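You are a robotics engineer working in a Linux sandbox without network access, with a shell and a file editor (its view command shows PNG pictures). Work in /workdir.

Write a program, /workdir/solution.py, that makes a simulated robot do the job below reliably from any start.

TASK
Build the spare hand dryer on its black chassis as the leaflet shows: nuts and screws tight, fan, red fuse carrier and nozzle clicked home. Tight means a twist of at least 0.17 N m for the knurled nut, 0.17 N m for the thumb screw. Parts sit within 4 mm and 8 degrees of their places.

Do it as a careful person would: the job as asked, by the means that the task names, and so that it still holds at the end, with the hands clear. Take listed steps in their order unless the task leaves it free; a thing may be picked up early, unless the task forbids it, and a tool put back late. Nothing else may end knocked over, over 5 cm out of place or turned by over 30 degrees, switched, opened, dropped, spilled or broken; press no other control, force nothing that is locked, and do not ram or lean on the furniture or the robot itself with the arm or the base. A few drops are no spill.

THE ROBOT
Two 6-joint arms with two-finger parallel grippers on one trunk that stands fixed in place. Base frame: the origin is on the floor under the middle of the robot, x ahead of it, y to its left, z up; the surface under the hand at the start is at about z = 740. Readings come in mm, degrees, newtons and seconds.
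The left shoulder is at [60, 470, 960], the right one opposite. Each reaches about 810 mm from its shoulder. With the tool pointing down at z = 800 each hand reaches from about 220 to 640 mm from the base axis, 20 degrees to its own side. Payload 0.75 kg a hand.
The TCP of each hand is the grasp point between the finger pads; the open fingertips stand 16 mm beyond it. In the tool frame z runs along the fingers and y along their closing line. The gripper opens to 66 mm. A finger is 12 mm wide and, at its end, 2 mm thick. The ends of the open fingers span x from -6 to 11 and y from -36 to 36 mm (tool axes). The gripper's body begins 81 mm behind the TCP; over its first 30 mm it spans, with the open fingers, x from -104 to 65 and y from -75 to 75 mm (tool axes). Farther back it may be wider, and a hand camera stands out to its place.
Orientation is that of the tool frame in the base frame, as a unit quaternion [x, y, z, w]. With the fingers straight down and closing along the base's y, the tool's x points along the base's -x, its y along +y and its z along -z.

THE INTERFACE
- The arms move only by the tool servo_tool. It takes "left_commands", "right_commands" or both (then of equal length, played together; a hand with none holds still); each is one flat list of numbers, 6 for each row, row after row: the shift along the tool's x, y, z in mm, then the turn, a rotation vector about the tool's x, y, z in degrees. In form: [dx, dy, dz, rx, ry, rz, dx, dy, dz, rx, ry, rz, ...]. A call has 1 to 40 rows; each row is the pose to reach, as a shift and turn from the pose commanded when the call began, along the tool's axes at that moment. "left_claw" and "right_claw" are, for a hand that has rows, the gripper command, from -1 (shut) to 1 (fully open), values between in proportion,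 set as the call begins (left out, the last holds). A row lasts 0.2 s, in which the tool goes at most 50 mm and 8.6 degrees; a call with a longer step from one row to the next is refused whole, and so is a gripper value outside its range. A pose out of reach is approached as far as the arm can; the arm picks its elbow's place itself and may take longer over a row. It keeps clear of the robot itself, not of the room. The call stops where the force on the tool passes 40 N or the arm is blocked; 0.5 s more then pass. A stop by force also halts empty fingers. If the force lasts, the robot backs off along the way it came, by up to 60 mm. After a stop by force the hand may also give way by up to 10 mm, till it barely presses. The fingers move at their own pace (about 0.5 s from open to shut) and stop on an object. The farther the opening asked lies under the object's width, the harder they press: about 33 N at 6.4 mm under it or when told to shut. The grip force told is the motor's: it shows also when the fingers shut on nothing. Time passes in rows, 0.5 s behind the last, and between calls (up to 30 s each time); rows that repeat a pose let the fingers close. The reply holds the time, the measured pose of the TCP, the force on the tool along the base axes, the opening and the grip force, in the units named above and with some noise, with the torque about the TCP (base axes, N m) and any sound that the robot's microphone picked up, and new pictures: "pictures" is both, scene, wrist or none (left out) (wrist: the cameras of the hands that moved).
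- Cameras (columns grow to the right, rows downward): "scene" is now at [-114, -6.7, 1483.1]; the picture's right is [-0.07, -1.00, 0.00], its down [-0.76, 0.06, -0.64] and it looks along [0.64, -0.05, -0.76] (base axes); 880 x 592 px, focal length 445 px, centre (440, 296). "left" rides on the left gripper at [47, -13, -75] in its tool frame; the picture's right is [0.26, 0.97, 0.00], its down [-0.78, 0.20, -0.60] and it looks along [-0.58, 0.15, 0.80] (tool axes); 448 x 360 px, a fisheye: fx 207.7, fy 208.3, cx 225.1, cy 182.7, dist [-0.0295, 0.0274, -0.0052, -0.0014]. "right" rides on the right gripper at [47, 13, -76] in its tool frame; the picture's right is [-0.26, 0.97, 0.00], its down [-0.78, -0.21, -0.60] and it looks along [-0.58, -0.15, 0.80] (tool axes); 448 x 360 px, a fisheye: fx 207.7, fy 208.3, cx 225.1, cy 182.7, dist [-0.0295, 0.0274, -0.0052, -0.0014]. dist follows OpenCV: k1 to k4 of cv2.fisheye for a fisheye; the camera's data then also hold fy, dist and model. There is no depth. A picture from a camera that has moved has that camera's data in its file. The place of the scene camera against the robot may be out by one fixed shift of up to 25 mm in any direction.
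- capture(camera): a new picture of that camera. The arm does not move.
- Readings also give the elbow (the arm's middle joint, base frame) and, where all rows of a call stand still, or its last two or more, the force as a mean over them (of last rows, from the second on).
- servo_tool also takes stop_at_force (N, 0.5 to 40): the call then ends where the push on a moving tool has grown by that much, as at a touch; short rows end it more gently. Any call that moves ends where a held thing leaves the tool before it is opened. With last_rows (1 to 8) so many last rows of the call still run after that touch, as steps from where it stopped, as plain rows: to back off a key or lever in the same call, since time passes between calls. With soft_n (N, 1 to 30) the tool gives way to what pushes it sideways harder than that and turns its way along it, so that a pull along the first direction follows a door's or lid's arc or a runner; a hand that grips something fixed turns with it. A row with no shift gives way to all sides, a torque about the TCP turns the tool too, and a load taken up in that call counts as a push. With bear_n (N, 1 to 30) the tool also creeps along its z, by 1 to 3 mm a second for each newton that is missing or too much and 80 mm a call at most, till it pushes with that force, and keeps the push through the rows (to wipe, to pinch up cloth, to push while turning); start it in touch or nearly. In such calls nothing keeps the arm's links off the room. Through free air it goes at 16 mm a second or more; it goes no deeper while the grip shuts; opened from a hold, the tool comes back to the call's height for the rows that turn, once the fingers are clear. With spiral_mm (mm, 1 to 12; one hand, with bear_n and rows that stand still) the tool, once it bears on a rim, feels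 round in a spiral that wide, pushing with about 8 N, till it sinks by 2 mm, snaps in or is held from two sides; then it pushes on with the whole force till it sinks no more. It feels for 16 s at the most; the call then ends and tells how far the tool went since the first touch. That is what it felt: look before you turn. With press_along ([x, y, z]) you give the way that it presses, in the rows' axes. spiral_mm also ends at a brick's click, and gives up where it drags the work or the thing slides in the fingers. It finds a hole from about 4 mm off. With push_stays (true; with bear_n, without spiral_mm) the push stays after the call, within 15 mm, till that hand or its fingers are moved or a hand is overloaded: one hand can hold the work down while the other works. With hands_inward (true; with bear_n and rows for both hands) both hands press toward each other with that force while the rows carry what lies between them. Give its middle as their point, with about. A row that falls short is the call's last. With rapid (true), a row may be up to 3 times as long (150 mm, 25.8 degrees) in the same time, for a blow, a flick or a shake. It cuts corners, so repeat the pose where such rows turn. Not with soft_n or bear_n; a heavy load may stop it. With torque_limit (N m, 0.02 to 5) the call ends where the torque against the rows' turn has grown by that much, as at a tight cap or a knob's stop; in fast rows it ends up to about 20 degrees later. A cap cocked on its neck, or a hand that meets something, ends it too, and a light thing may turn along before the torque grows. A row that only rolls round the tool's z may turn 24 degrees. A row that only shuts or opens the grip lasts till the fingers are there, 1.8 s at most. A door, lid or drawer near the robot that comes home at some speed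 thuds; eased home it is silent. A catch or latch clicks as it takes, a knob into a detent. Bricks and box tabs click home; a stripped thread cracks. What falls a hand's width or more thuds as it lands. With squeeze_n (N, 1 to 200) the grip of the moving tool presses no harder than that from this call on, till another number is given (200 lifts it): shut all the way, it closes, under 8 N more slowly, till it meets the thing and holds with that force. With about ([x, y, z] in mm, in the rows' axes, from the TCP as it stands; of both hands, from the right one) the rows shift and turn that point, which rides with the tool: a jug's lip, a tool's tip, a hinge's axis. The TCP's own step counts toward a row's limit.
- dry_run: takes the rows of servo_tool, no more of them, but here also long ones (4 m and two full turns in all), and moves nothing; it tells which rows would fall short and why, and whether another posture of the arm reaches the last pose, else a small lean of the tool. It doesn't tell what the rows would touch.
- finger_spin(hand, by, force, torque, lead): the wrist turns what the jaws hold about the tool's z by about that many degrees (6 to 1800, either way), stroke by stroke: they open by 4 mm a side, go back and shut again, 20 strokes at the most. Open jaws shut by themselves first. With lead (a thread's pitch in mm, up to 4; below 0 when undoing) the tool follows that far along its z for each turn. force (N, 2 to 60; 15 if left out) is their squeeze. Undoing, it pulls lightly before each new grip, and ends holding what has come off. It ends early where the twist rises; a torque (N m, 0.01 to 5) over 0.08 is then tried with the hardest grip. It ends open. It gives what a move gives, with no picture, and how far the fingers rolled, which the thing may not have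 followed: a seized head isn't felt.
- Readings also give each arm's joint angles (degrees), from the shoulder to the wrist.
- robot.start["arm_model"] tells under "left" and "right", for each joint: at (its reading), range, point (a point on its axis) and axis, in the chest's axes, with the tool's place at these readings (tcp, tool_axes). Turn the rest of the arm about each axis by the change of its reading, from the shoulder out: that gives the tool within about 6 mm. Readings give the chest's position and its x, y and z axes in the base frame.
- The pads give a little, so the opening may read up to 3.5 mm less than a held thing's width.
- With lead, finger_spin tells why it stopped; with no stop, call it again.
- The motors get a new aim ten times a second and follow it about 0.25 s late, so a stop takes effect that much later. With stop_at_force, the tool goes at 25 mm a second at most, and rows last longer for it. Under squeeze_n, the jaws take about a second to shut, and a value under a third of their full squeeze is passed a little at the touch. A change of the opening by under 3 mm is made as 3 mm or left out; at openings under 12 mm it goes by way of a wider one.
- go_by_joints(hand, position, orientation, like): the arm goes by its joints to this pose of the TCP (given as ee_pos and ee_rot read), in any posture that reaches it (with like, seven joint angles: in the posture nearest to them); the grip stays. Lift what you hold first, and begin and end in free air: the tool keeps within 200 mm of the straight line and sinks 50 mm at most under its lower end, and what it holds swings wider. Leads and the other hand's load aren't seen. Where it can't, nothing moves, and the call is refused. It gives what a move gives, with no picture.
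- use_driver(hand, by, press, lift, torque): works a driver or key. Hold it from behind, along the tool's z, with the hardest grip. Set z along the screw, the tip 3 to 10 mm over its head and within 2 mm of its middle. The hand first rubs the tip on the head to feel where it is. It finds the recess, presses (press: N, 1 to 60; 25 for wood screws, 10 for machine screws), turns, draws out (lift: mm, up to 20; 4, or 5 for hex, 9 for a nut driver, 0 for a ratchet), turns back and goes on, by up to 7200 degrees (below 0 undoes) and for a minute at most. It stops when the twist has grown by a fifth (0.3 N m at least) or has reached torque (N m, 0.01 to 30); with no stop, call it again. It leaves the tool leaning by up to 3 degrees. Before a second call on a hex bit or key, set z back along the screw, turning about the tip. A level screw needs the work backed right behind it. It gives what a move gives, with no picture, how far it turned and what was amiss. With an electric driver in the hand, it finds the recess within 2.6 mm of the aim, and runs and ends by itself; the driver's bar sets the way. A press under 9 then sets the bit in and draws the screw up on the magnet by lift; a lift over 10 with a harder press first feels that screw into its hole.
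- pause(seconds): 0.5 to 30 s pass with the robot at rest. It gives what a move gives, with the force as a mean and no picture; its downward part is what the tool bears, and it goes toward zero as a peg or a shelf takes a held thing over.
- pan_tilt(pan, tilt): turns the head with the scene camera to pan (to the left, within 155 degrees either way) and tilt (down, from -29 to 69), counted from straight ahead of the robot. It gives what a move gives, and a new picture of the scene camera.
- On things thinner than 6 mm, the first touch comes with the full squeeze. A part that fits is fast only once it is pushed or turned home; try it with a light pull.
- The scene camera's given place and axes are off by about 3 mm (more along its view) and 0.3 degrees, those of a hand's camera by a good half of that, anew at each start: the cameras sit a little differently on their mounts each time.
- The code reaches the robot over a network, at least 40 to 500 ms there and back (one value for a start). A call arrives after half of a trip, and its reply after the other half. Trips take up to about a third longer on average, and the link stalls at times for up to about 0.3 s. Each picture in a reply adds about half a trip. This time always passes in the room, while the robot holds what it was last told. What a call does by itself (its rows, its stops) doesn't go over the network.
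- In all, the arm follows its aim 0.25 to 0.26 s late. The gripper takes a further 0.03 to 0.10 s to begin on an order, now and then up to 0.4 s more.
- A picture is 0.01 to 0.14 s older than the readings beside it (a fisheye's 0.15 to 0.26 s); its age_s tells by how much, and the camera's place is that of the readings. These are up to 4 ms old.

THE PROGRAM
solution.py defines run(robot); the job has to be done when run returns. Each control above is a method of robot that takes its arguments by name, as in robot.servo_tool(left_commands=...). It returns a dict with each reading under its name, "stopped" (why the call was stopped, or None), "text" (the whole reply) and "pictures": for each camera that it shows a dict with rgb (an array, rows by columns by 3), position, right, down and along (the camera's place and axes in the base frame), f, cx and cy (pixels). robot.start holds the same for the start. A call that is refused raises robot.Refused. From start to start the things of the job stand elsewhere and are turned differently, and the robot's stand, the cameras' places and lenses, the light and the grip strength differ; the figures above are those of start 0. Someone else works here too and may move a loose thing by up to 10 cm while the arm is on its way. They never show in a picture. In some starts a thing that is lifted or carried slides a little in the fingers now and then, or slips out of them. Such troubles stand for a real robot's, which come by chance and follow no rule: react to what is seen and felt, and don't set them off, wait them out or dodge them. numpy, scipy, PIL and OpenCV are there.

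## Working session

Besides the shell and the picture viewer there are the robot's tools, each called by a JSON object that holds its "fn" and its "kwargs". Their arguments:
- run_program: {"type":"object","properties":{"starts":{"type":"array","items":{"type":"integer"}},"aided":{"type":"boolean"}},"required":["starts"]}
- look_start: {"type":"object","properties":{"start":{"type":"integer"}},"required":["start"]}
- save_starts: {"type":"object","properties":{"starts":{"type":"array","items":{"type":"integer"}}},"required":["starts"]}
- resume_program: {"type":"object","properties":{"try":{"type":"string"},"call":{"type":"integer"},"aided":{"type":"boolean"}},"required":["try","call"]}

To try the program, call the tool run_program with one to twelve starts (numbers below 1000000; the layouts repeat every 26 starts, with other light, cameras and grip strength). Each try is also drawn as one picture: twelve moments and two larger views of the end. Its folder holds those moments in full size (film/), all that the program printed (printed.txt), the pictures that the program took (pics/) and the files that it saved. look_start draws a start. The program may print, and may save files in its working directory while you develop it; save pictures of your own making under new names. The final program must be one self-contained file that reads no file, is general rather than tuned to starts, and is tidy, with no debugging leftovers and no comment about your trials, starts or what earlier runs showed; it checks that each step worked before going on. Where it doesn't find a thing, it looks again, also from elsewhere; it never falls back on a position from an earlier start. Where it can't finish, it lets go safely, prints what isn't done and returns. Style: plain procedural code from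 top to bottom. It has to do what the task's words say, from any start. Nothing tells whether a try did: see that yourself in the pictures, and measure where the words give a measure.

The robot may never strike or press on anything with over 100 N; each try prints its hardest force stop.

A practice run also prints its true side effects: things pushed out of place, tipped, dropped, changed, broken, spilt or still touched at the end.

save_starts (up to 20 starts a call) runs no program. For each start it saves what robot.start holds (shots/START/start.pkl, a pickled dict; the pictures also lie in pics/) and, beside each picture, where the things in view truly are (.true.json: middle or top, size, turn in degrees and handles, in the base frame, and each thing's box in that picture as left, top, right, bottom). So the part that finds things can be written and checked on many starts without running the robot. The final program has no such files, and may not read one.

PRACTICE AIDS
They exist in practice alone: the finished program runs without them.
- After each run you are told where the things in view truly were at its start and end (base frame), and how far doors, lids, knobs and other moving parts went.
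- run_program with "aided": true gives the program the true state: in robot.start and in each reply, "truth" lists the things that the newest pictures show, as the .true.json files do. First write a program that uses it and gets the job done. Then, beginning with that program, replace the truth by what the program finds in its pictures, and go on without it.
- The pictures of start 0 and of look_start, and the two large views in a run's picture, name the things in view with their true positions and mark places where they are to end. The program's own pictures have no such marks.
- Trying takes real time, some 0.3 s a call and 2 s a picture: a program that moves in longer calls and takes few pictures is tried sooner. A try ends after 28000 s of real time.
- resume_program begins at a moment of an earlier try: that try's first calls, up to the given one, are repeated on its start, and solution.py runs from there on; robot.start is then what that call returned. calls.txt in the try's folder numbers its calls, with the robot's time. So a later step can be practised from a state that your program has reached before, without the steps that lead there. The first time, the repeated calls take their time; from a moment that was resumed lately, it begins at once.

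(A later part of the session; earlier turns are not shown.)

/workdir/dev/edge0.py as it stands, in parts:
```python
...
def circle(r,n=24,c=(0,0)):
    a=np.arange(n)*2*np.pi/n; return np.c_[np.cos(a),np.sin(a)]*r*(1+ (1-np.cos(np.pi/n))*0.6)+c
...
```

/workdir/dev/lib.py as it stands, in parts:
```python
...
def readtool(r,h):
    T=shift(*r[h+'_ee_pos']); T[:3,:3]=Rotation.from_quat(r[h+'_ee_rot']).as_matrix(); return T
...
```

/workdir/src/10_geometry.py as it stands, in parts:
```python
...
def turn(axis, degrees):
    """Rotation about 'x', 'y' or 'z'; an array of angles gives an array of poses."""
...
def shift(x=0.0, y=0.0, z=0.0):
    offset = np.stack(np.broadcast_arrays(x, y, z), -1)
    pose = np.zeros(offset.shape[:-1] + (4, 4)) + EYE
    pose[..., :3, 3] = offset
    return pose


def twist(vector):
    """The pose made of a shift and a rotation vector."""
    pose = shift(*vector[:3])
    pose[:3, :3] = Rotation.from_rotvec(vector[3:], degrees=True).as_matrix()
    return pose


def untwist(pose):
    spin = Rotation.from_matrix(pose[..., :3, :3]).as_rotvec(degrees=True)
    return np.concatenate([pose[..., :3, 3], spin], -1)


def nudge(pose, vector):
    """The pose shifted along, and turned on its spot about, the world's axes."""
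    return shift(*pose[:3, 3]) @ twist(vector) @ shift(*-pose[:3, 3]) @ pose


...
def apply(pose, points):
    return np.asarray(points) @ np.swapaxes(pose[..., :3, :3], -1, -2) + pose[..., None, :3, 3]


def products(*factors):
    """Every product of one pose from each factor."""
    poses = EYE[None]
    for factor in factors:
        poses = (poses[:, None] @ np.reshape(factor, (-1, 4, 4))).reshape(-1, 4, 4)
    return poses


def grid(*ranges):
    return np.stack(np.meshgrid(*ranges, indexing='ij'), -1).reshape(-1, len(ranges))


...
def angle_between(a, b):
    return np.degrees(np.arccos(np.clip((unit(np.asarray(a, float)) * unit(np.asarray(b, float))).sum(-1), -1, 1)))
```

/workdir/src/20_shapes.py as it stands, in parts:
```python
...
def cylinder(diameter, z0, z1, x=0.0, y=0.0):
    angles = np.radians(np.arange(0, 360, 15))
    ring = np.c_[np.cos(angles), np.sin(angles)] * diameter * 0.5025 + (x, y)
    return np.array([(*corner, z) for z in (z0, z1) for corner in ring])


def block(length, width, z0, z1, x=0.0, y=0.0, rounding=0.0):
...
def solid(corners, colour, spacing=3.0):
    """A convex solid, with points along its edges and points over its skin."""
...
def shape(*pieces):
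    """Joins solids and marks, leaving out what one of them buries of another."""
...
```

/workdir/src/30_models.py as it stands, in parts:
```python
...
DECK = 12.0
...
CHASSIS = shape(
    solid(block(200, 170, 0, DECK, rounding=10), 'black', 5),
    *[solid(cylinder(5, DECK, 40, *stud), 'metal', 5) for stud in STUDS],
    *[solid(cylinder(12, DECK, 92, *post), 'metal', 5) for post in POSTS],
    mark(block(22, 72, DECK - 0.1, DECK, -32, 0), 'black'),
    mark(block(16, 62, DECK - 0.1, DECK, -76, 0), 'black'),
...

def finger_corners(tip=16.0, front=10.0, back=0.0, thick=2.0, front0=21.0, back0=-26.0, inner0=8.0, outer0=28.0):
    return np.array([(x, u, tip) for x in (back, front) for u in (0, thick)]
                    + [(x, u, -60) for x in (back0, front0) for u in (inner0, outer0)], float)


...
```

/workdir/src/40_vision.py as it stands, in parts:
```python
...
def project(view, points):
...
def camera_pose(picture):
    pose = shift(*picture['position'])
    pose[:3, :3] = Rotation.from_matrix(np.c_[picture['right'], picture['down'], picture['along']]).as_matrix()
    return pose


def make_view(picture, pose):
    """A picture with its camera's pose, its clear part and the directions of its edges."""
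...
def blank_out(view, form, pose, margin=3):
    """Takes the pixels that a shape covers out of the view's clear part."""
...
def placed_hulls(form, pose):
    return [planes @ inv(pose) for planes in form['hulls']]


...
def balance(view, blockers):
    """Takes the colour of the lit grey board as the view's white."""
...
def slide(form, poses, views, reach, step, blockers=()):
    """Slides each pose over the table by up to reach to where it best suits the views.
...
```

View /workdir/pics/m.png

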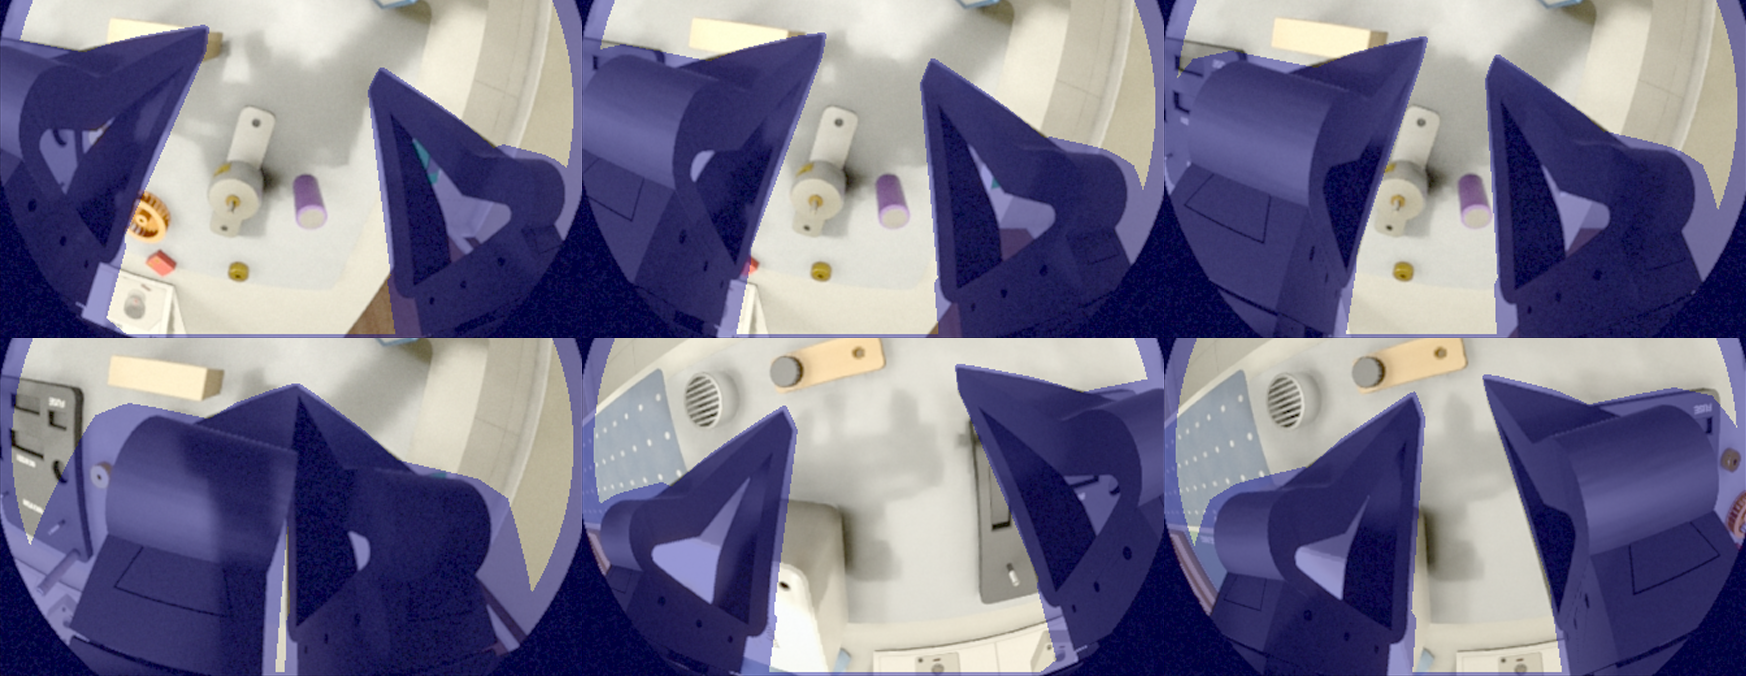

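```bash
cd /workdir/src && python3 - <<'E'
s=open('30_models.py').read()
i=s.index('def finger_corners')
s=s[:i].rstrip()+'''
BOARD = shape(solid(block(340, 780, -9, 0, -35, 0, rounding=12), 'board', 10))
LEAFLET = shape(solid(block(150, 500, -9, 340, 280, 0), 'paper', 100))

# The gripper in its tool frame; a finger's y counts outward from its inner face.
FINGER_TIP = np.array([(x, y, 15.0) for x in (-1.0, 8.9) for y in (-0.1, 1.0)]
                      + [(x, y, -15.0) for x in (-14.6, 13.8) for y in (4.3, 17.8)])
FINGER_BLADE = np.array([(x, y, z) for xs, ys, z in [((-14.6, 13.8), (4.3, 17.8), -15.0), ((-28, 20), (8, 28), -50)]
                         for x in xs for y in ys])
FINGER_ROOT = np.array([(x, y, z) for y in (7.0, 30.0) for x, z in
                        [(18, -38), (26, -42), (29, -50), (27, -58), (20, -66), (20, -85), (-28, -85), (-28, -50)]])
HAND_BODY = [block(68, 158, -109, -77, -5), block(43, 74, -104, -58, 47), block(83, 58, -139, -88, -67),
             cylinder(84, -235, -105)]
'''
open('30_models.py','w').write(s)
E
cat > 50_arms.py <<'E'

# ---------------------------------------------------------------- the arms

# Joints here: waist, shoulder and elbow (both positive downward), forearm roll, wrist bend, tool roll.
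UPPER_ARM, FOREARM, HAND_LENGTH = 305.9, 300.0, 199.7
JOINT_ZERO = np.array([0, 78.77, 11.22, 0, 0, 0])
JOINT_LOW = np.array([-120, -150, 22, -160, 14, -170])
JOINT_HIGH = np.array([120, -11, 160, 160, 120, 170])
WIDEST = 66.0

STATE = dict(robot=None, reading=None, origin=EYE, surveyed=False)
ARMS = {}
PARTS = []


class Trouble(Exception):
    """A step did not go as it should."""


def call(control, **arguments):
    reply = getattr(STATE['robot'], control)(**arguments)
    if 'left_ee_pos' in reply:
        STATE['reading'] = reply
    return reply


def reading(arm, name):
    return np.array(STATE['reading'][arm['name'] + '_' + name], float)


def forward(arm, q):
    """The tool's pose in the base frame as the robot itself reckons it."""
    q0, q1, q2, q3, q4, q5 = np.moveaxis(q, -1, 0)
    return (shift(*arm['shoulder']) @ turn('z', q0) @ turn('y', q1) @ shift(UPPER_ARM) @ turn('y', q2) @ shift(FOREARM)
            @ turn('x', q3) @ turn('y', q4) @ turn('x', q5) @ shift(HAND_LENGTH) @ turn('y', 90))


def shoulder_and_elbow(out, up):
    bend = np.arccos(np.clip((out ** 2 + up ** 2 - UPPER_ARM ** 2 - FOREARM ** 2) / (2 * UPPER_ARM * FOREARM), -1, 1))
    rise = np.arctan2(up, out) + np.arctan2(FOREARM * np.sin(bend), UPPER_ARM + FOREARM * np.cos(bend))
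    return np.degrees(-rise), np.degrees(bend)


def backward(arm, poses):
    x, y, z = np.moveaxis(poses[..., :3, 3] - HAND_LENGTH * poses[..., :3, 2] - arm['shoulder'], -1, 0)
    waist = np.degrees(np.arctan2(y, x))
    shoulder, elbow = shoulder_and_elbow(np.hypot(x, y), z)
    wrist = turn('y', -shoulder - elbow) @ turn('z', -waist) @ poses @ turn('y', -90)
    return np.stack([waist, shoulder, elbow, np.degrees(np.arctan2(wrist[..., 1, 0], -wrist[..., 2, 0])),
                     np.degrees(np.arccos(np.clip(wrist[..., 0, 0], -1, 1))),
                     np.degrees(np.arctan2(wrist[..., 0, 1], wrist[..., 0, 2]))], -1)


def jacobian(arm, q):
    """The tool's nudge for a degree of each joint."""
    pose = forward(arm, q)
    return np.array([gap(pose, moved) for moved in forward(arm, q + 0.01 * np.eye(6))]).T * 100


def joints(arm):
    """The measured joints, with the finer reading of the tool's place worked in."""
    q = (reading(arm, 'joint angles')[[0, 1, 3, 4, 5, 6]] - JOINT_ZERO) * arm['signs']
    return q + np.linalg.pinv(jacobian(arm, q)[:3]) @ (reading(arm, 'ee_pos') - forward(arm, q)[:3, 3])


def footing(arm, tuning):
    return shift(*-STATE['origin'][:3, 3]) @ shift(*arm['shoulder']) @ twist(tuning[6:12]) @ shift(*-arm['shoulder'])


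def tool_pose(arm, q=None, tuning=None):
    """Where the tool truly is in the world. The tuning holds the errors of the joints' zeros,
    of the arm's footing and of the camera's mount."""
    tuning = arm['tuning'] if tuning is None else tuning
    return footing(arm, tuning) @ forward(arm, (joints(arm) if q is None else q) + tuning[:6])


def solve(arm, poses):
    return backward(arm, inv(footing(arm, arm['tuning'])) @ poses) - arm['tuning'][:6]


def leeway(q):
    """Degrees to the nearest end of a joint's range; negative out of reach."""
    return np.minimum(q - JOINT_LOW, JOINT_HIGH - q).min(-1)


def make_arm(name, start):
    side = 1 if name == 'left' else -1
    arm = dict(name=name, side=side, signs=np.array([-side, 1, 1, -side, 1, -side]), held=None, sightings=[],
               shoulder=np.array(start['chest position']).round() + (60, 470 * side, 0), tuning=np.zeros(18),
               play=np.array([0.25, 0.7, 0.45, 0.25, 0.25, 0.25]), sag=np.array([0, 1.0, 0.8, 0, 0, 0]))
    arm['mount'] = inv(forward(arm, joints(arm))) @ camera_pose(start['pictures'][name])
    arm['command'] = joints(arm) - arm['sag']
    return arm


def send(arm, commands, opening=None, **options):
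    """Plays joint commands, one a row, and keeps track of the last command."""
    if opening is not None:
        options[arm['name'] + '_claw'] = float(np.clip(2 * opening / WIDEST - 1, -1, 1))
    for first in range(0, len(commands), 40):
        batch = np.array(commands[first:first + 40])
        rows = untwist(inv(forward(arm, arm['command'])) @ forward(arm, batch))
        reply = call('servo_tool', **{arm['name'] + '_commands': rows.ravel().tolist()}, **options)
        if reply['stopped']:
            arm['command'] = joints(arm) - arm['sag']
            break
        arm['command'] = batch[-1]
    return reply


def stay(arm, rows=1, opening=None, **options):
    return send(arm, [arm['command']] * rows, opening, **options)


def paced(arm, path, pace):
    """Cuts a joint path into rows of at most pace mm, with a soft start and end."""
    steps = np.linspace(0, len(path) - 1, 8 * len(path))
    path = np.column_stack([np.interp(steps, np.arange(len(path)), column) for column in np.transpose(path)])
    poses = forward(arm, path)
    moves = untwist(inv(poses[:-1]) @ poses[1:])
    effort = np.r_[0, np.cumsum(np.maximum(norm(moves[:, :3], axis=1) / pace, norm(moves[:, 3:], axis=1) / 7.5) + 1e-9)]
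    count = int(effort[-1] + 3)
    speeds = np.minimum(np.minimum(np.arange(1, count + 1) / 2, np.arange(count, 0, -1) / 3), 1)
    marks = np.cumsum(speeds) / speeds.sum() * effort[-1]
    return np.column_stack([np.interp(marks, effort, column) for column in path.T])


def glide(arm, path, pace=40.0, free=True, **options):
    """Takes the joints along a path. Each joint sags and sticks, so its command leads it by
    its play; in free air the sag is learnt anew from where the joint comes to rest."""
    start = joints(arm)
    lead = np.clip(arm['command'] + arm['sag'] - start, -arm['play'], arm['play'])
    commands, last = [], start
    for q in paced(arm, np.vstack([start, path]), pace):
        lead = np.clip(lead + (q - last) * 20, -arm['play'], arm['play'])
        commands.append(q + lead - arm['sag'])
        last = q
    reply = send(arm, paced(arm, np.vstack([arm['command'], commands]), pace * 1.1) if too_long(arm, commands) else commands,
                 **options)
    if free and not reply['stopped']:
        end = joints(arm)
        driven = (abs(lead) > 0.99 * arm['play']) & (abs(end - start) > 0.06)
        arm['sag'] = np.where(driven, end + lead - arm['command'], arm['sag'])
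    return reply


def too_long(arm, commands):
    poses = forward(arm, np.vstack([arm['command'], commands]))
    moves = untwist(inv(poses[:-1]) @ poses[1:])
    return norm(moves[:, :3], axis=1).max() > 49 or norm(moves[:, 3:], axis=1).max() > 8.5


def straight(arm, goal):
    """The joint path that takes the tool to the goal along a line."""
    start = tool_pose(arm)
    whole = gap(start, goal)
    count = int(norm(whole[:3]) / 8 + norm(whole[3:]) / 4) + 1
    return solve(arm, np.array([nudge(start, whole * (k + 1) / count) for k in range(count)]))


def move(arm, goal, pace=25.0, **options):
    path = straight(arm, goal)
    if leeway(path).min() < -4.5:
        raise Trouble('the arm does not reach')
    return glide(arm, path, pace, **options)


def settle(arm, goal, point=(0, 0, 10), within=0.6, tries=5):
    """Brings a point of the tool to where it lies in the goal pose."""
    for _ in range(tries):
        miss = (apply(goal, point) - apply(tool_pose(arm), point))[0]
        if norm(miss * (1, 1, 0.5)) < within and norm(gap(tool_pose(arm), goal)[3:]) < 1.2 * within:
            break
        move(arm, goal)

E
cat > 60_room.py <<'E'

# ---------------------------------------------------------------- keeping clear of things

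MAP_CORNER = np.array([-450, -800])
MAP_SIZE = np.array([850, 1600])
TABLE = -9.0


def fingers(opening, pieces=(FINGER_TIP, FINGER_BLADE, FINGER_ROOT)):
    return [(piece + (0, opening / 2, 0)) * (1, side, 1) for side in (1, -1) for piece in pieces]


def surface_points(corners, spacing):
    piece = solid(corners, 'any', spacing)
    sharp = (piece['edges'][:, 2] * piece['edges'][:, 3]).sum(1) < 0.85
    return np.vstack([corners, piece['edges'][sharp, 0], piece['skin'][:, 0]])


FINGER_POINTS = np.vstack([surface_points(FINGER_TIP, 5), surface_points(FINGER_BLADE, 8),
                           surface_points(FINGER_ROOT, 14)])
BODY_POINTS = np.vstack([surface_points(corners, 18) for corners in HAND_BODY])


def hand_points(opening):
    return np.vstack(fingers(opening, [FINGER_POINTS]) + [BODY_POINTS])


def things(skip=None):
    """The shape and the pose of all that stands on the board."""
    placed = [(part['kind']['form'], part['pose']) for part in PARTS if part is not skip and part['pose'] is not None]
    return [(CHASSIS, EYE)] + placed


def blockers(skip=None):
    return [hull for form, pose in things(skip) for hull in placed_hulls(form, pose)]


def relief(margin, skip=None):
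    """The height of everything over the table, a mm a cell, widened by a margin."""
    heights = np.full(MAP_SIZE[::-1], TABLE if STATE['surveyed'] else 125, np.float32)
    bodies = [apply(pose, corners) for form, pose in things(skip) + [(BOARD, EYE), (LEAFLET, EYE)]
              for corners in form['solids']]
    for corners in sorted(bodies, key=lambda corners: corners[:, 2].max()):
        top = float(max(corners[:, 2].max(), heights[0, 0]))
        outline = cv2.convexHull((corners[:, :2] - MAP_CORNER).round().astype(np.int32))
        cv2.fillConvexPoly(heights, outline, top)
        cv2.polylines(heights, [outline], True, top, max(1, int(2 * margin)))
    return heights


def headroom(heights, poses, points):
    """For each pose, by how much the nearest of the points stays above the relief."""
    rooms = []
    for batch in np.array_split(poses.astype(np.float32), len(poses) // 300 + 1):
        placed = apply(batch, points.astype(np.float32))
        cells = np.clip(placed[..., :2] + (0.5 - MAP_CORNER).astype(np.float32), 0, MAP_SIZE - 1).astype(np.int32)
        rooms.append((placed[..., 2] - heights[cells[..., 1], cells[..., 0]]).min(1, initial=1e3))
    return np.concatenate(rooms)


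def load_points(arm):
    """Points over the hand and over what it holds."""
    points = hand_points(reading(arm, 'opening'))
    if arm['held'] is None:
        return points
    return np.vstack([points, apply(arm['hold'], arm['held']['kind']['points'])])


def raised(q, height):
    """The joints with the wrist so much higher, and drawn in if it must be."""
    bends = np.radians([q[1], q[1] + q[2]])
    out, up = np.cos(bends) @ (UPPER_ARM, FOREARM), height - np.sin(bends) @ (UPPER_ARM, FOREARM)
    return np.r_[q[0], shoulder_and_elbow(min(out, np.sqrt(594 ** 2 - up ** 2)), up), q[3:]]


def travel(arm, goal, **options):
    """Goes to the goal joints over the lowest arch that clears everything."""
    start, heights, points = joints(arm), relief(14, arm['held']), load_points(arm)
    best = None
    for rise, drop in sorted(grid(*[[0, 30, 70, 120, 190, 270]] * 2), key=sum):
        corners = [start, raised(start, rise), raised(goal, drop), goal]
        path = np.vstack([np.linspace(a, b, int(abs(a - b).max() / 2) + 2) for a, b in zip(corners, corners[1:])])
        rooms = headroom(heights, tool_pose(arm, path), points)
        room = rooms.min() - min(rooms[0], rooms[-1], 25)
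        if best is None or room > best[0] + 1:
            best = room, path
        if room > -1:
            break
    reply = glide(arm, best[1], 40 if arm['held'] is None else 30, **options)
    if reply['stopped']:
        raise Trouble('the arm was stopped on its way: ' + reply['stopped'])


def parking_joints(arm):
    return np.array([8 * arm['side'], -97, 100, 0, 87, 0])


def use(arm):
    """Parks the other arm, to give this one (or the scene camera) the whole table."""
    for other in ARMS.values():
        if other is not arm and abs(joints(other) - parking_joints(other)).max() > 5:
            travel(other, parking_joints(other))

E
cat > 70_looking.py <<'E'

# ---------------------------------------------------------------- taking pictures, and tuning the arms by them

# Standard deviations: of the tuning before any picture, and of what it leaves open in each picture.
TUNING_SPREAD = np.r_[[2.5] * 6, 25, 25, 10, 0.2, 0.2, 0.5, [0.4] * 3, [0.2] * 3]
JITTER = np.array([0.5, 0.5, 0.5, 0.12, 0.12, 0.12])


def hand_camera(arm, q, tuning):
    return tool_pose(arm, q, tuning) @ arm['mount'] @ twist(tuning[12:])


def camera_slopes(arm, q, tuning):
    """The hand camera's nudge for a unit of each tuning value."""
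    pose = hand_camera(arm, q, tuning)
    return np.array([gap(pose, hand_camera(arm, q, tuning + step)) for step in 0.01 * np.eye(18)]).T * 100


def lever(point):
    """Turns a nudge about the point into the same motion about the world's origin."""
    return np.block([[np.eye(3), np.radians(np.cross(np.eye(3), point))], [np.zeros((3, 3)), np.eye(3)]])


def retune(arm):
    """Finds the tuning that best explains where the chassis was seen from."""
    for _ in range(3):
        normal, pull = np.diag(TUNING_SPREAD ** -2.0), -arm['tuning'] / TUNING_SPREAD ** 2
        for q, seen, weight in arm['sightings']:
            slopes, miss = camera_slopes(arm, q, arm['tuning']), gap(hand_camera(arm, q, arm['tuning']), seen)
            normal, pull = normal + slopes.T @ weight @ slopes, pull + slopes.T @ weight @ miss
        arm['tuning'] = arm['tuning'] + np.linalg.solve(normal, pull)
    arm['doubt'] = inv(normal)


def snap(arm):
    """A view from a hand's camera, placed by the arm's joints."""
    picture = stay(arm, pictures='wrist')['pictures'][arm['name']]
    q = joints(arm)
    view = make_view(picture, hand_camera(arm, q, arm['tuning']))
    view.update(q=q, tool=tool_pose(arm, q))
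    blank_out(view, dict(solids=fingers(reading(arm, 'opening'))), view['tool'])
    balance(view, blockers())
    return view


def anchor(arm, view, form=CHASSIS, pose=EYE, hulls=(), learn=False):
    """Corrects a view's pose by a thing whose pose is known; False if it shows too little of it."""
    slopes = camera_slopes(arm, view['q'], arm['tuning'])
    carry = lever(view['pose'][:3, 3] - pose[:3, 3])
    spread = carry @ (slopes @ arm['doubt'] @ slopes.T + np.diag(JITTER ** 2) * (1 if learn else 4)) @ carry.T
    reach = 3 * np.sqrt(spread.diagonal()[:2].max())
    guess = pose
    if reach > 8:
        turns = [nudge(pose, np.r_[0, 0, z, 0, 0, yaw]) for z in (-15, 0, 15) for yaw in (-6, -3, 0, 3, 6)]
        guess = slide(form, turns, [view], min(reach, 60), max(2, min(reach, 60) / 15), hulls)[0][1]
    radii = (8, 6, 5, 4, 3, 3, 2, 2) if reach > 8 else (5, 4, 3, 2, 2)
    seen, information, matched, length = fit(form, guess, [view], spread, radii, hulls, pose)
    view['anchored'] = matched, length, gap(pose, seen)
    if matched < 150 or matched < 0.35 * length:
        return False
    mend = pose @ inv(seen)
    view['pose'], view['tool'] = mend @ view['pose'], mend @ view['tool']
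    if learn:
        covariance = inv(carry.T @ information @ carry + 1e-6 * np.eye(6)) + np.diag(JITTER ** 2)
        arm['sightings'].append((view['q'], view['pose'], inv(covariance)))
        retune(arm)
    return True


def viewpoints(arm, target, distances, lift=12, room=25):
    """Joints from which the camera sees the target, lift degrees above the picture's middle,
    and the directions from the target to the camera."""
    around = np.arange(0, 360, 24)
    eyes = products(shift(*target), turn('z', around), turn('y', [8, 22, 36, 50]), turn('z', around),
                    shift(z=np.array(distances)), turn('x', 180))
    poses = eyes @ inv(arm['mount'] @ turn('x', lift))
    q = solve(arm, poses)
    good = np.nonzero((leeway(q) > 3) & (poses[:, 2, 2] < -0.4))[0]
    good = good[headroom(relief(room), poses[good], hand_points(WIDEST)[::3]) > room]
    return q[good], eyes[good, :3, 3]


def find_mount(arm):
    """Mends the camera's place on the hand by the look of the open fingertips."""
    picture = stay(arm, pictures='wrist')['pictures'][arm['name']]
    view, opening = make_view(picture, arm['mount']), reading(arm, 'opening')
    view['clear'][:] = 0
    for tip in project(view, np.array([(5, opening / 2, 12), (5, -opening / 2, 12)])):
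        cv2.circle(view['clear'], tuple(tip.astype(int)), 42, 1, -1)
    form = shape(*[solid(corners, 'black', 2) for corners in fingers(opening, [FINGER_TIP])])
    guess = slide(form, [EYE], [view], 6, 1)[0][1]
    pose, _, matched, length = fit(form, guess, [view], [2, 2, 2, 0.05, 0.05, 0.05], (5, 4, 3, 2, 2, 2), (), EYE)
    if matched > 0.5 * length:
        arm['mount'] = inv(pose) @ arm['mount']
    return matched > 0.5 * length


def calibrate(arm):
    """Looks at the chassis from postures as unlike as can be, till the arm's errors are known."""
    use(arm)
    retune(arm)
    for _ in range(4):
        if find_mount(arm):
            break
        travel(arm, joints(arm) + (-6 * arm['side'], 0, 0, 0, 0, 25))
    options, eyes = viewpoints(arm, (-10, 0, DECK), [250, 310], lift=28, room=20)
    if len(options) < 12:
        raise Trouble('the chassis is out of the %s hand\'s sight' % arm['name'])
    novelty = 100 - angle_between(eyes, (0, 0, 1)) - 0.2 * abs(options[:, 3:] - joints(arm)[3:]).sum(1)
    for count in range(12):
        q = options[novelty.argmax()]
        distance = norm((options - q) * (2, 1.5, 1, 0.7, 1, 0.35), axis=1)
        novelty = np.minimum(novelty, distance) if count else distance
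        travel(arm, q)
        anchor(arm, snap(arm), learn=True)
        if len(arm['sightings']) >= 7:
            return
    raise Trouble('the %s hand\'s camera does not make out the chassis' % arm['name'])


def scene_view():
    use(None)
    picture = call('capture', camera='scene')['pictures']['scene']
    return make_view(picture, inv(STATE['origin']) @ camera_pose(picture))


def find_chassis():
    """Sets the world's origin where the scene camera sees the chassis."""
    for pan, tilt in [(-4, 48), (12, 52), (-20, 44)]:
        call('pan_tilt', pan=pan, tilt=tilt)
        view = scene_view()
        view['white'] = np.percentile(view['rgb'], 90, axis=(0, 1))
        guesses = [shift(x, y) for x, y in grid([-120, 0, 120], [-240, -120, 0, 120, 240])]
        for _, guess in slide(CHASSIS, guesses, [view], 60, 4)[:3]:
            pose, _, matched, length = fit(CHASSIS, guess, [view], [20, 20, 5, 0.3, 0.3, 1])
            STATE['dbg'] = view, pose, matched, length
            if matched > 0.4 * length:
                STATE['origin'] = STATE['origin'] @ shift(*pose[:3, 3])
                return
    raise Trouble('the chassis is not to be seen')


def wake(robot):
    STATE.update(robot=robot, reading=robot.start, origin=shift(520, 0, 749), surveyed=False)
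    for name in ('left', 'right'):
        ARMS[name] = make_arm(name, robot.start)
    for arm in ARMS.values():
        pose = forward(arm, parking_joints(arm))
        glide(arm, parking_joints(arm)[None])
        call('go_by_joints', hand=arm['name'], position=pose[:3, 3].tolist(),
             orientation=Rotation.from_matrix(pose[:3, :3]).as_quat().tolist())
        arm['command'] = parking_joints(arm)

E
cat > /workdir/dev/harness.py <<'E'

# ---- development harness
import pickle, time, traceback, sys, os
np.set_printoptions(precision=2, suppress=True, linewidth=170)
LOG = []
_call = call
def call(control, **kw):
    t = time.time()
    r = _call(control, **kw)
    LOG.append((control, kw, {k: v for k, v in r.items() if k != 'pictures'}, time.time() - t))
    if r.get('stopped'): print('#%d stopped: %s' % (len(LOG) + BASE[0], r['stopped']))
    return r
BASE = [0]
VIEWS = []
def keep(view, **extra):
    VIEWS.append(dict({k: v for k, v in view.items() if k not in ('tone', 'grain', 'hues', 'rgb', 'clear')}, rgb=view['rgb'].astype('u1'),
                      clear=np.packbits(view['clear'] > .5), call=len(LOG) + BASE[0], truth=LOG[-1][2].get('truth'), **extra))
def finish(**extra):
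    pickle.dump(dict(log=LOG, views=VIEWS, arms=ARMS, origin=STATE['origin'], **extra), open('log.pkl', 'wb'))
E
cat > /workdir/dev/build.sh <<'E'
#!/bin/bash
cd /workdir; cat src/*.py dev/harness.py "$@" > solution.py; python3 -c "import ast;ast.parse(open('solution.py').read())"
E
chmod +x /workdir/dev/build.sh; cd /workdir
cat > dev/x1.py <<'E'
def run(robot):
    t0=time.time()
    try:
        print('files',os.path.exists('/workdir/dev/lib.py'),os.getcwd(),os.cpu_count())
        wake(robot); find_chassis(); v,p,m,l=STATE['dbg']; keep(v,tag='scene0'); print(STATE['origin'][:3,3],untwist(p),m,l)
        global anchor
        _a=anchor
        def anchor(arm,view,**k):
            ok=_a(arm,view,**k); print(arm['name'],ok,view['q'].round(),'%.0f/%.0f'%view['anchored'][:2],view['anchored'][2]); keep(view,tag='cal',hand=arm['name']); return ok
        for arm in ARMS.values():
            calibrate(arm); print(arm['tuning'])
            print(np.array([gap(hand_camera(arm,q,arm['tuning']),s) for q,s,w in arm['sightings']]).std(0))
            q,eyes=viewpoints(arm,(-10,0,DECK),[280],lift=28); rng=np.random.default_rng(0)
            for k in range(4):
                i=rng.integers(len(q)); travel(arm,q[i]); goal=tool_pose(arm,q[i]); e=[]
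                for j in range(4):
                    e.append(gap(tool_pose(arm),goal)); move(arm,goal)
                goal=shift(z=-20)@goal; move(arm,goal); e.append(gap(tool_pose(arm),goal))
                goal=shift(1.5,-1)@goal; move(arm,goal); e.append(gap(tool_pose(arm),goal))
                print('servo',np.array([[norm(x[:2]),x[2],norm(x[3:])] for x in e]).ravel())
    except Exception: traceback.print_exc(file=sys.stdout)
    print('time',time.time()-t0,sum(l[3] for l in LOG),len(LOG)); finish()
E
dev/build.sh dev/x1.py
cat > /tmp/a.py <<'E'
exec(open('/workdir/dev/lib.py').read())
r=pickle.load(open('shots/0/start.pkl','rb')); STATE.update(reading=r,origin=shift(520,-70,749))
for h in ('left','right'):
    a=make_arm(h,r); q=joints(a); print(q,backward(a,forward(a,q)),gap(forward(a,q),readtool(r,h)),forward(a,parking_joints(a))[:3,3])
    t=time.time(); o,e=viewpoints(a,(-10,0,DECK),[250,310],28,20); print(len(o),time.time()-t,len(hand_points(66)))
P=np.array([3,4,5.]);T=shift(*P); x=np.array([.1,.2,.3,.1,-.2,.05]); print(untwist(nudge(T,x)@inv(T)),lever(P)@x)
E
python3 /tmp/a.py
```

```text
[-41.18 -68.54  75.51   0.01  84.31 -40.9 ] [-41.18 -68.54  75.51   0.01  84.31 -40.9 ] [ 0.   -0.   -0.   -0.05 -0.05  0.05] [ 319.76  506.51 1048.22]
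103 0.007562875747680664 1090
[ 60.57 -61.9   53.59   0.09  99.53  60.2 ] [ 60.57 -61.9   53.59   0.09  99.53  60.2 ] [ 0.    0.    0.   -0.01 -0.11 -0.04] [ 319.76 -506.51 1048.22]
303 0.009724855422973633 1090
[ 0.12  0.21  0.28  0.1  -0.2   0.05] [ 0.12  0.21  0.28  0.1  -0.2   0.05]
```

{"fn": "run_program", "kwargs": {"starts": [0,19,6]}}

```text
start 0: the program ran to its end; ended at 267 s after 98 calls; force stops 0; side effects: none; picture: runs/010_start0/film.png
truly, at the start (base frame, mm): motor middle [508.0, 186.0, 774.0], turned -6.0 degrees; dryer cover middle [547.0, -397.0, 802.0], turned -13.0 degrees; heater cassette middle [395.0, 118.0, 777.0], turned -90.0 degrees; sensor board middle [463.0, 356.0, 746.0], turned 15.0 degrees; air filter middle [317.0, 250.0, 777.0], turned -29.0 degrees; capacitor middle [500.0, 246.0, 775.0], turned -152.0 degrees; motor mount middle [328.0, -167.0, 755.0], turned -133.0 degrees; motor mount middle [337.0, 8.0, 755.0], turned 116.0 degrees; fan wheel middle [575.0, 94.0, 758.0], turned 167.0 degrees; fuse carrier middle [646.0, 109.0, 756.0], turned 141.0 degrees; nozzle middle [360.0, -375.0, 762.0], turned -90.0 degrees; knurled nut middle [627.0, 201.0, 756.0], turned -52.0 degrees; thumb screw middle [348.0, -59.0, 760.0], turned -27.0 degrees; knurled nut middle [497.0, 47.0, 756.0], turned -100.0 degrees; thumb screw middle [360.0, -283.0, 764.0], turned 90.0 degrees; grey work board middle [485.0, -70.0, 751.0], turned -90.0 degrees
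truly, at the end (base frame, mm): motor middle [508.0, 186.0, 774.0], turned -6.0 degrees; dryer cover middle [547.0, -397.0, 802.0], turned -13.0 degrees; heater cassette middle [395.0, 118.0, 777.0], turned -90.0 degrees; sensor board middle [463.0, 356.0, 746.0], turned 15.0 degrees; air filter middle [317.0, 250.0, 777.0], turned -29.0 degrees; capacitor middle [500.0, 246.0, 775.0], turned -152.0 degrees; motor mount middle [328.0, -167.0, 755.0], turned -133.0 degrees; motor mount middle [337.0, 8.0, 755.0], turned 116.0 degrees; fan wheel middle [575.0, 94.0, 758.0], turned 167.0 degrees; fuse carrier middle [646.0, 109.0, 756.0], turned 141.0 degrees; nozzle middle [360.0, -375.0, 762.0], turned -90.0 degrees; knurled nut middle [627.0, 201.0, 756.0], turned -52.0 degrees; thumb screw middle [348.0, -59.0, 760.0], turned -27.0 degrees; knurled nut middle [497.0, 47.0, 756.0], turned -100.0 degrees; thumb screw middle [360.0, -283.0, 764.0], turned 90.0 degrees; grey work board middle [485.0, -70.0, 751.0], turned -90.0 degrees
eft True [-59. -61.  94.  43.  19. 155.] 1109/1383 [-6.18 -3.5   1.69 -0.84  0.59 -1.17]
left True [ -55.  -61.   93.   24.   17. -161.] 1086/1336 [ 0.64  0.11  0.62 -0.06  0.04  0.02]
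left True [-75. -26.  32.  43.  79. 145.] 1032/1292 [-1.47 -0.2  -1.94  0.08  0.22 -0.19]
left True [-38. -58.  89. -49.  28.  35.] 1036/1337 [-0.28  1.15 -1.43  0.09  0.04 -0.02]
left True [ -76.  -26.   33.   44.   79. -119.] 953/1241 [-0.49 -0.47 -0.58 -0.08 -0.05 -0.12]
left True [-46. -45.  51.  -8.  60. 156.] 878/1234 [ 0.3  -0.01  0.04  0.01 -0.04  0.03]
[  0.53  -0.09   0.07  -2.41  -0.26   2.68  -8.66   7.55 -11.24  -0.13   0.03   0.02   0.     0.1    0.25  -0.04  -0.04  -0.01]
[0.35 0.62 0.48 0.12 0.06 0.06]
servo [ 2.05 -1.27  0.5   2.84 -2.67  0.81  3.6   4.19  1.17  0.98 -1.63  0.39  0.21 -0.56  0.19  2.57  1.28  0.64]
servo [ 1.    1.31  0.46  1.81  1.13  0.35  0.88 -0.01  0.39  1.35 -2.14  0.29  0.31 -2.28  0.37  1.77  0.82  0.75]
servo [ 1.01  3.15  0.56  1.85 -1.87  0.44  0.82  2.75  0.32  0.51 -0.47  0.29  0.58 -1.03  0.24  1.22  0.03  0.24]
servo [ 1.58  1.83  0.39  2.88  2.47  0.97  3.32 -3.11  0.88  1.51 -0.28  0.53  0.81 -2.32  0.43  1.5   1.35  0.65]
right True [ 34. -31.  33.  12.  83.  60.] 921/1385 [12.79  7.96 16.78  2.58 -1.17 -0.65]
right True [  59.  -72.  107.  -52.   30. -163.] 1016/1266 [-11.63   6.11  -0.22  -0.04   0.84   1.5 ]
right True [ 29. -75. 115.  64.  20.  99.] 976/1333 [-1.05 -0.52 -0.81 -0.12  0.25  0.05]
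right True [  71.  -31.   40.  -41.   89. -140.] 1024/1273 [ 0.4   0.44  0.48  0.08 -0.13  0.04]
right True [ 71. -53.  78. -48.  63. 119.] 1064/1305 [-0.83  0.46 -0.62  0.05  0.09 -0.04]
right True [  12.  -44.   64.   46.   74. -165.] 882/1223 [ 0.09 -0.42 -1.18 -0.07 -0.07  0.04]
right True [ 44. -58.  83.  -5.  37.   2.] 1175/1534 [-0.51 -1.05 -0.77 -0.09 -0.01 -0.14]
[  0.44   0.14   0.14  -1.19   2.54   0.24   0.08   4.11 -11.09  -0.04  -0.12   0.02   0.     0.04   0.33  -0.15   0.07   0.05]
[0.57 0.32 0.42 0.05 0.08 0.07]
servo [ 2.37  2.09  0.5   1.8  -0.69  0.45  2.07  2.08  0.67  1.83 -2.98  0.43  0.67  0.84  0.54  0.65  0.1   0.14]
servo [ 1.76  0.88  0.47  2.29 -0.71  0.42  2.68  1.49  0.55  1.69  0.01  0.73  1.82 -3.46  0.55  2.94  2.32  0.9 ]
servo [ 2.51 -5.18  0.93  1.4   3.24  0.42  1.32 -2.08  0.11  1.61  1.14  0.57  0.96 -0.13  0.56  2.43  0.9   0.38]
servo [ 1.58 -0.39  0.43  0.45 -0.41  0.35  0.36  0.3   0.63  1.58  0.65  0.42  1.42 -0.65  0.37  1.45  0.57  0.29]
time 139.12841773033142 136.8620262145996 98

start 19: the program ran to its end; ended at 244 s after 97 calls; force stops 0; side effects: none; picture: runs/010_start19/film.png
truly, at the start (base frame, mm): motor middle [673.0, 311.0, 774.0], turned 168.0 degrees; dryer cover middle [562.0, -198.0, 802.0], turned -8.0 degrees; heater cassette middle [556.0, 409.0, 777.0], turned -165.0 degrees; sensor board middle [700.0, 206.0, 776.0], turned -73.0 degrees; air filter middle [544.0, 348.0, 777.0], turned 55.0 degrees; capacitor middle [448.0, 240.0, 775.0], turned 106.0 degrees; motor mount middle [539.0, 249.0, 755.0], turned -82.0 degrees; motor mount middle [407.0, 68.0, 755.0], turned 170.0 degrees; fan wheel middle [632.0, 194.0, 758.0], turned -35.0 degrees; fuse carrier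 middle [403.0, -88.0, 756.0], turned 107.0 degrees; nozzle middle [410.0, -275.0, 762.0], turned -90.0 degrees; knurled nut middle [384.0, 244.0, 756.0], turned 135.0 degrees; thumb screw middle [357.0, 197.0, 751.0], turned -58.0 degrees; knurled nut middle [412.0, 396.0, 756.0], turned -38.0 degrees; thumb screw middle [410.0, -183.0, 764.0], turned 90.0 degrees; grey work board middle [535.0, 30.0, 751.0], turned -90.0 degrees
truly, at the end (base frame, mm): motor middle [673.0, 311.0, 774.0], turned 168.0 degrees; dryer cover middle [562.0, -198.0, 802.0], turned -8.0 degrees; heater cassette middle [556.0, 409.0, 777.0], turned -165.0 degrees; sensor board middle [700.0, 206.0, 776.0], turned -73.0 degrees; air filter middle [544.0, 348.0, 777.0], turned 55.0 degrees; capacitor middle [448.0, 240.0, 775.0], turned 106.0 degrees; motor mount middle [539.0, 249.0, 755.0], turned -82.0 degrees; motor mount middle [407.0, 68.0, 755.0], turned 170.0 degrees; fan wheel middle [632.0, 194.0, 758.0], turned -35.0 degrees; fuse carrier middle [403.0, -88.0, 756.0], turned 107.0 degrees; nozzle middle [410.0, -275.0, 762.0], turned -90.0 degrees; knurled nut middle [384.0, 244.0, 756.0], turned 135.0 degrees; thumb screw middle [357.0, 197.0, 751.0], turned -58.0 degrees; knurled nut middle [412.0, 396.0, 756.0], turned -38.0 degrees; thumb screw middle [410.0, -183.0, 764.0], turned 90.0 degrees; grey work board middle [535.0, 30.0, 751.0], turned -90.0 degrees
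80/1327 [-0.98  3.68  4.26  1.82 -0.01 -4.36]
left True [-50. -66. 101.  47.  19. 110.] 1014/1335 [-4.85 -1.71 -0.34  0.39  0.04 -0.24]
left True [ -31.  -65.  100.  -49.   21. -127.] 993/1360 [ 0.81  0.58  0.04  0.15 -0.23  0.15]
left True [-19. -52.  77. -47.  51. 134.] 943/1268 [ 0.3   1.23 -1.15  0.1  -0.32  0.09]
left True [ -66.  -45.   64.   47.   62. -123.] 952/1249 [-1.79 -0.63 -0.77 -0.13 -0.12  0.17]
left True [-56. -43.  49.  25.  69. 164.] 869/1267 [-0.67  0.15  0.2  -0.01  0.07  0.06]
left True [-15. -26.  29. -42.  85. 138.] 943/1250 [ 0.57  0.35 -0.49 -0.05 -0.21  0.02]
[ 0.5   0.15 -0.23 -0.63 -0.86 -3.88 -5.82 -0.07 -6.8  -0.08 -0.13  0.02 -0.02 -0.07  0.26 -0.04 -0.   -0.03]
[1.04 0.29 0.66 0.05 0.17 0.07]
servo [ 4.03  1.4   0.78  2.44  0.16  0.53  1.88 -0.28  0.21  0.53  1.42  0.12  0.46 -2.47  0.38  1.76  0.58  0.45]
servo [ 2.23  1.71  0.28  2.55  0.66  0.61  1.22 -1.42  0.52  0.73 -1.28  0.06  1.06 -0.75  0.2   0.36  1.62  0.2 ]
servo [ 1.86 -1.95  0.55  0.89  2.47  0.53  1.07 -0.81  0.55  0.94 -0.26  0.46  0.56 -0.91  0.2   1.61  0.9   0.29]
servo [ 1.57  0.94  0.47  1.42  0.31  0.37  1.41  0.73  0.21  1.13 -0.87  0.31  0.19 -0.93  0.14  1.65  0.8   0.46]
right True [ 40. -31.  27.   8.  76.  65.] 831/1293 [-6.97  2.8  11.36  2.63  2.81 -2.48]
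right True [  55.  -58.   88.  -44.   23. -122.] 978/1327 [-6.64  0.89 -1.6   0.08  0.47  0.69]
right True [ 38. -59.  90.  40.  20. 129.] 959/1349 [ 2.68 -1.91  0.68 -0.09 -0.18 -0.34]
right True [  69.  -28.   34.  -43.   76. -138.] 981/1197 [-0.57  0.81 -0.47  0.24 -0.08 -0.04]
right True [  27.  -49.   72.   47.   44. -139.] 533/1271 [-0.18 -0.7  -1.49 -0.16  0.15 -0.01]
right True [ 61. -51.  75. -44.  42.  90.] 976/1269 [-0.29 -0.39 -0.4  -0.05 -0.01 -0.04]
right True [ 68. -27.  32. -41.  76. 100.] 1034/1292 [-0.66  0.33 -0.84  0.11  0.03 -0.06]
[ 0.95  0.2  -0.53 -3.29  0.42 -1.96  0.88  5.23 -9.2   0.12 -0.01  0.04 -0.02  0.05  0.27 -0.1  -0.02 -0.03]
[0.26 0.19 0.51 0.09 0.04 0.04]
servo [ 0.9   1.38  0.56  3.23  1.97  0.99  2.89 -7.63  1.11  3.18  4.64  0.63  0.25  2.73  0.46  1.98 -1.97  0.85]
servo [ 1.94 -0.32  0.65  1.41 -0.8   0.54  0.97  0.5   0.42  1.8   0.38  0.5   0.79 -0.43  0.31  2.29  0.45  0.38]
servo [ 3.39 -1.36  0.75  1.29  2.65  0.71  2.23  1.58  0.43  1.92 -3.16  0.59  1.37 -0.5   0.36  2.67  1.86  0.88]
servo [ 2.36  0.67  0.61  3.37  0.87  0.66  1.78 -2.86  0.63  2.16  0.52  0.63  1.33 -0.5   0.31  2.33  2.22  0.37]
time 122.71612191200256 120.37338256835938 97

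start 6: the program ran to its end; ended at 234 s after 98 calls; force stops 0; side effects: none; picture: runs/010_start6/film.png
truly, at the start (base frame, mm): motor middle [388.0, 265.0, 774.0], turned -1.0 degrees; dryer cover middle [473.0, -406.0, 802.0], turned 81.0 degrees; heater cassette middle [453.0, 142.0, 777.0], turned -122.0 degrees; sensor board middle [287.0, 19.0, 776.0], turned -158.0 degrees; air filter middle [388.0, 179.0, 777.0], turned -146.0 degrees; capacitor middle [352.0, 20.0, 775.0], turned -150.0 degrees; motor mount middle [326.0, -184.0, 755.0], turned 40.0 degrees; motor mount middle [296.0, -56.0, 755.0], turned -152.0 degrees; fan wheel middle [572.0, 36.0, 758.0], turned 5.0 degrees; fuse carrier middle [571.0, 193.0, 756.0], turned 56.0 degrees; nozzle middle [312.0, -465.0, 762.0], turned -4.0 degrees; knurled nut middle [483.0, 26.0, 756.0], turned -88.0 degrees; thumb screw middle [285.0, -124.0, 760.0], turned 115.0 degrees; knurled nut middle [537.0, 131.0, 756.0], turned -169.0 degrees; thumb screw middle [289.0, -369.0, 761.0], turned -32.0 degrees; grey work board middle [435.0, -120.0, 751.0], turned -90.0 degrees
truly, at the end (base frame, mm): motor middle [388.0, 265.0, 774.0], turned -1.0 degrees; dryer cover middle [473.0, -406.0, 802.0], turned 81.0 degrees; heater cassette middle [453.0, 142.0, 777.0], turned -122.0 degrees; sensor board middle [287.0, 19.0, 776.0], turned -158.0 degrees; air filter middle [388.0, 179.0, 777.0], turned -146.0 degrees; capacitor middle [352.0, 20.0, 775.0], turned -150.0 degrees; motor mount middle [326.0, -184.0, 755.0], turned 40.0 degrees; motor mount middle [296.0, -56.0, 755.0], turned -152.0 degrees; fan wheel middle [572.0, 36.0, 758.0], turned 5.0 degrees; fuse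 carrier middle [571.0, 193.0, 756.0], turned 56.0 degrees; nozzle middle [312.0, -465.0, 762.0], turned -4.0 degrees; knurled nut middle [483.0, 26.0, 756.0], turned -88.0 degrees; thumb screw middle [285.0, -124.0, 760.0], turned 115.0 degrees; knurled nut middle [537.0, 131.0, 756.0], turned -169.0 degrees; thumb screw middle [289.0, -369.0, 761.0], turned -32.0 degrees; grey work board middle [435.0, -120.0, 751.0], turned -90.0 degrees
ft True [-68. -55.  86.  48.  26. 145.] 1099/1421 [-4.91 -3.72  2.15 -0.39  0.43 -0.83]
left True [ -71.  -45.   61.   31.   52. -147.] 1024/1226 [ 0.14 -0.05  0.99 -0.06 -0.03 -0.03]
left True [-80. -25.  31.  44.  75.  87.] 1082/1281 [-1.12 -0.02 -0.76 -0.1   0.21 -0.08]
left True [ -43.  -53.   81.  -48.   33. -121.] 1025/1298 [-1.04  0.36 -0.65  0.16  0.06 -0.1 ]
left True [-43. -52.  78. -42.  35. 113.] 990/1316 [-0.89  0.74 -0.42  0.15  0.06 -0.09]
left True [-59. -45.  54.   4.  52.  43.] 1032/1469 [-0.01 -0.16 -0.05  0.04  0.03  0.01]
[  0.8    0.32   0.18  -2.26  -1.2    1.25  -8.06  -6.07 -10.31  -0.    -0.15   0.03   0.07   0.05   0.08   0.11   0.04   0.02]
[0.26 0.24 0.17 0.05 0.05 0.05]
servo [ 2.69 -0.12  0.47  1.1   0.93  0.44  2.5  -0.56  0.46  0.99  1.4   0.57  0.34 -1.63  0.27  1.53  1.39  0.75]
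servo [ 2.75  0.71  0.75  1.86  0.59  0.43  1.82  3.52  0.28  0.72 -2.03  0.24  1.45 -2.34  0.5   3.14  1.07  0.69]
servo [ 1.62  1.26  0.44  1.23  0.99  0.37  1.08  0.25  0.45  0.78 -0.52  0.32  1.01 -0.91  0.42  1.04 -0.02  0.29]
servo [ 0.85  0.22  0.17  1.95  0.48  0.41  1.41 -1.22  0.62  1.43  2.16  0.22  1.66 -0.14  0.47  2.2   1.65  0.6 ]
right True [ 42. -35.  40.  -2.  88.  -2.] 918/1335 [ 1.07  5.51 15.87  0.77  1.53 -1.96]
right True [  28.  -88.  130.   72.   16. -151.] 1035/1321 [ -0.25 -11.64  -1.69  -0.78   0.25  -0.98]
right True [ 56. -84. 120. -47.  27. 166.] 1025/1290 [-1.6   3.4   1.12  0.27  0.08  0.41]
right True [  69.  -70.  102.  -47.   51. -166.] 1068/1323 [-0.49  0.61 -0.05 -0.07  0.05  0.05]
right True [ 15. -76. 112.  53.  42. 127.] 896/1235 [ 0.04 -0.48 -0.05 -0.07  0.06 -0.  ]
right True [   8.  -50.   74.   42.   77. -146.] 949/1301 [ 0.8  -0.05 -0.27 -0.01 -0.07 -0.06]
right True [ 74. -56.  83. -44.  69.  73.] 1033/1316 [ 0.07  0.87 -0.12 -0.06  0.01  0.02]
[  0.51   0.63  -0.61  -1.47  -0.24  -1.26  -6.86  -5.2  -13.17  -0.1   -0.11   0.02   0.04  -0.08   0.15  -0.06   0.08   0.04]
[0.51 0.32 0.38 0.09 0.13 0.03]
servo [ 1.23  1.11  0.67  0.58 -0.9   0.67  1.58  0.79  0.4   1.31 -1.17  0.35  0.98  0.02  0.47  2.16  0.5   0.72]
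servo [ 3.4  -2.77  1.16  3.22  2.53  1.15  3.06 -4.57  1.17  2.61  3.63  1.05  0.44  1.39  0.38  1.89  2.2   0.71]
servo [ 2.16 -0.44  0.27  0.65 -2.15  0.67  1.3   2.36  0.49  1.68 -2.54  0.61  1.88 -0.89  0.46  2.69  1.62  0.21]
servo [ 1.66  1.28  0.59  1.3  -0.12  0.2   2.06 -0.02  0.52  1.41 -0.24  0.22  1.56  0.41  0.36  1.09  0.79  0.15]
time 121.9407250881195 119.64803004264832 98
```

```bash
cd /workdir; head -c 600 runs/010_start0/printed.txt; cat > dev/x2.py <<'E'
def run(robot):
    D=[]
    try:
        wake(robot); A=list(ARMS.values())
        def both(cs):
            kw={}
            for a,c in zip(A,cs):
                kw[a['name']+'_commands']=untwist(inv(forward(a,a['command']))@forward(a,np.array(c))).ravel().tolist(); a['command']=c[-1]
            r=call('servo_tool',**kw); D.append([len(cs[0]),r['clock']]+[np.r_[a['command'],joints(a),reading(a,'wrist_force'),reading(a,'ft_torque')] for a in A])
        for a,q in zip(A,[(-20,-35,40,20,60,30),(25,-60,90,-10,55,-100)]): glide(a,np.array([q],float))
        for size,n,rows in [(1,3,3),(-.15,16,1),(0,3,1),(.15,16,1),(0,2,10),(-.4,8,1),(.4,8,1),(-.4,8,4),(.4,8,4),(-1.5,2,1),(1.5,2,1),(-1.5,2,6),(1.5,2,6),(0,2,10)]:
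            for k in range(n): both([np.linspace(a['command'],a['command']+size,rows+1)[1:] for a in A])
        rng=np.random.default_rng(0)
        for k in range(12):
            d=rng.normal(size=6)*.4
            both([a['command']+d+np.array([1,1.5,1.2,1,1,1])*(np.cos(np.arange(21)*np.pi/2)*np.linspace(1,0,21))[:,None]*.9 for a in A])
    except Exception: traceback.print_exc(file=sys.stdout)
    finish(D=D)
E
dev/build.sh dev/x2.py
```

```text
files True /workdir/runs/010_start0 2
[509.45 -66.08 741.51] [-10.55 -66.08  -7.49   0.08   0.17  -0.14] 704.1439475069506 857.0498687732049
left True [-41. -32.  29. -16.  76. -53.] 905/1326 [12.87  3.    4.86  2.36 -0.33  2.07]
left True [-59. -61.  94.  43.  19. 155.] 1109/1383 [-6.18 -3.5   1.69 -0.84  0.59 -1.17]
left True [ -55.  -61.   93.   24.   17. -161.] 1086/1336 [ 0.64  0.11  0.62 -0.06  0.04  0.02]
left True [-75. -26.  32.  43.  79. 145.] 1032/1292 [-1.47 -0.2  -1.94  0.08  0.22 -0.19]
left True [-38. -58.  89. -49.  28.  35.] 1036/1337 [-0.28  1.15 -1.43  0.09  0.04 -0.02]
left
```

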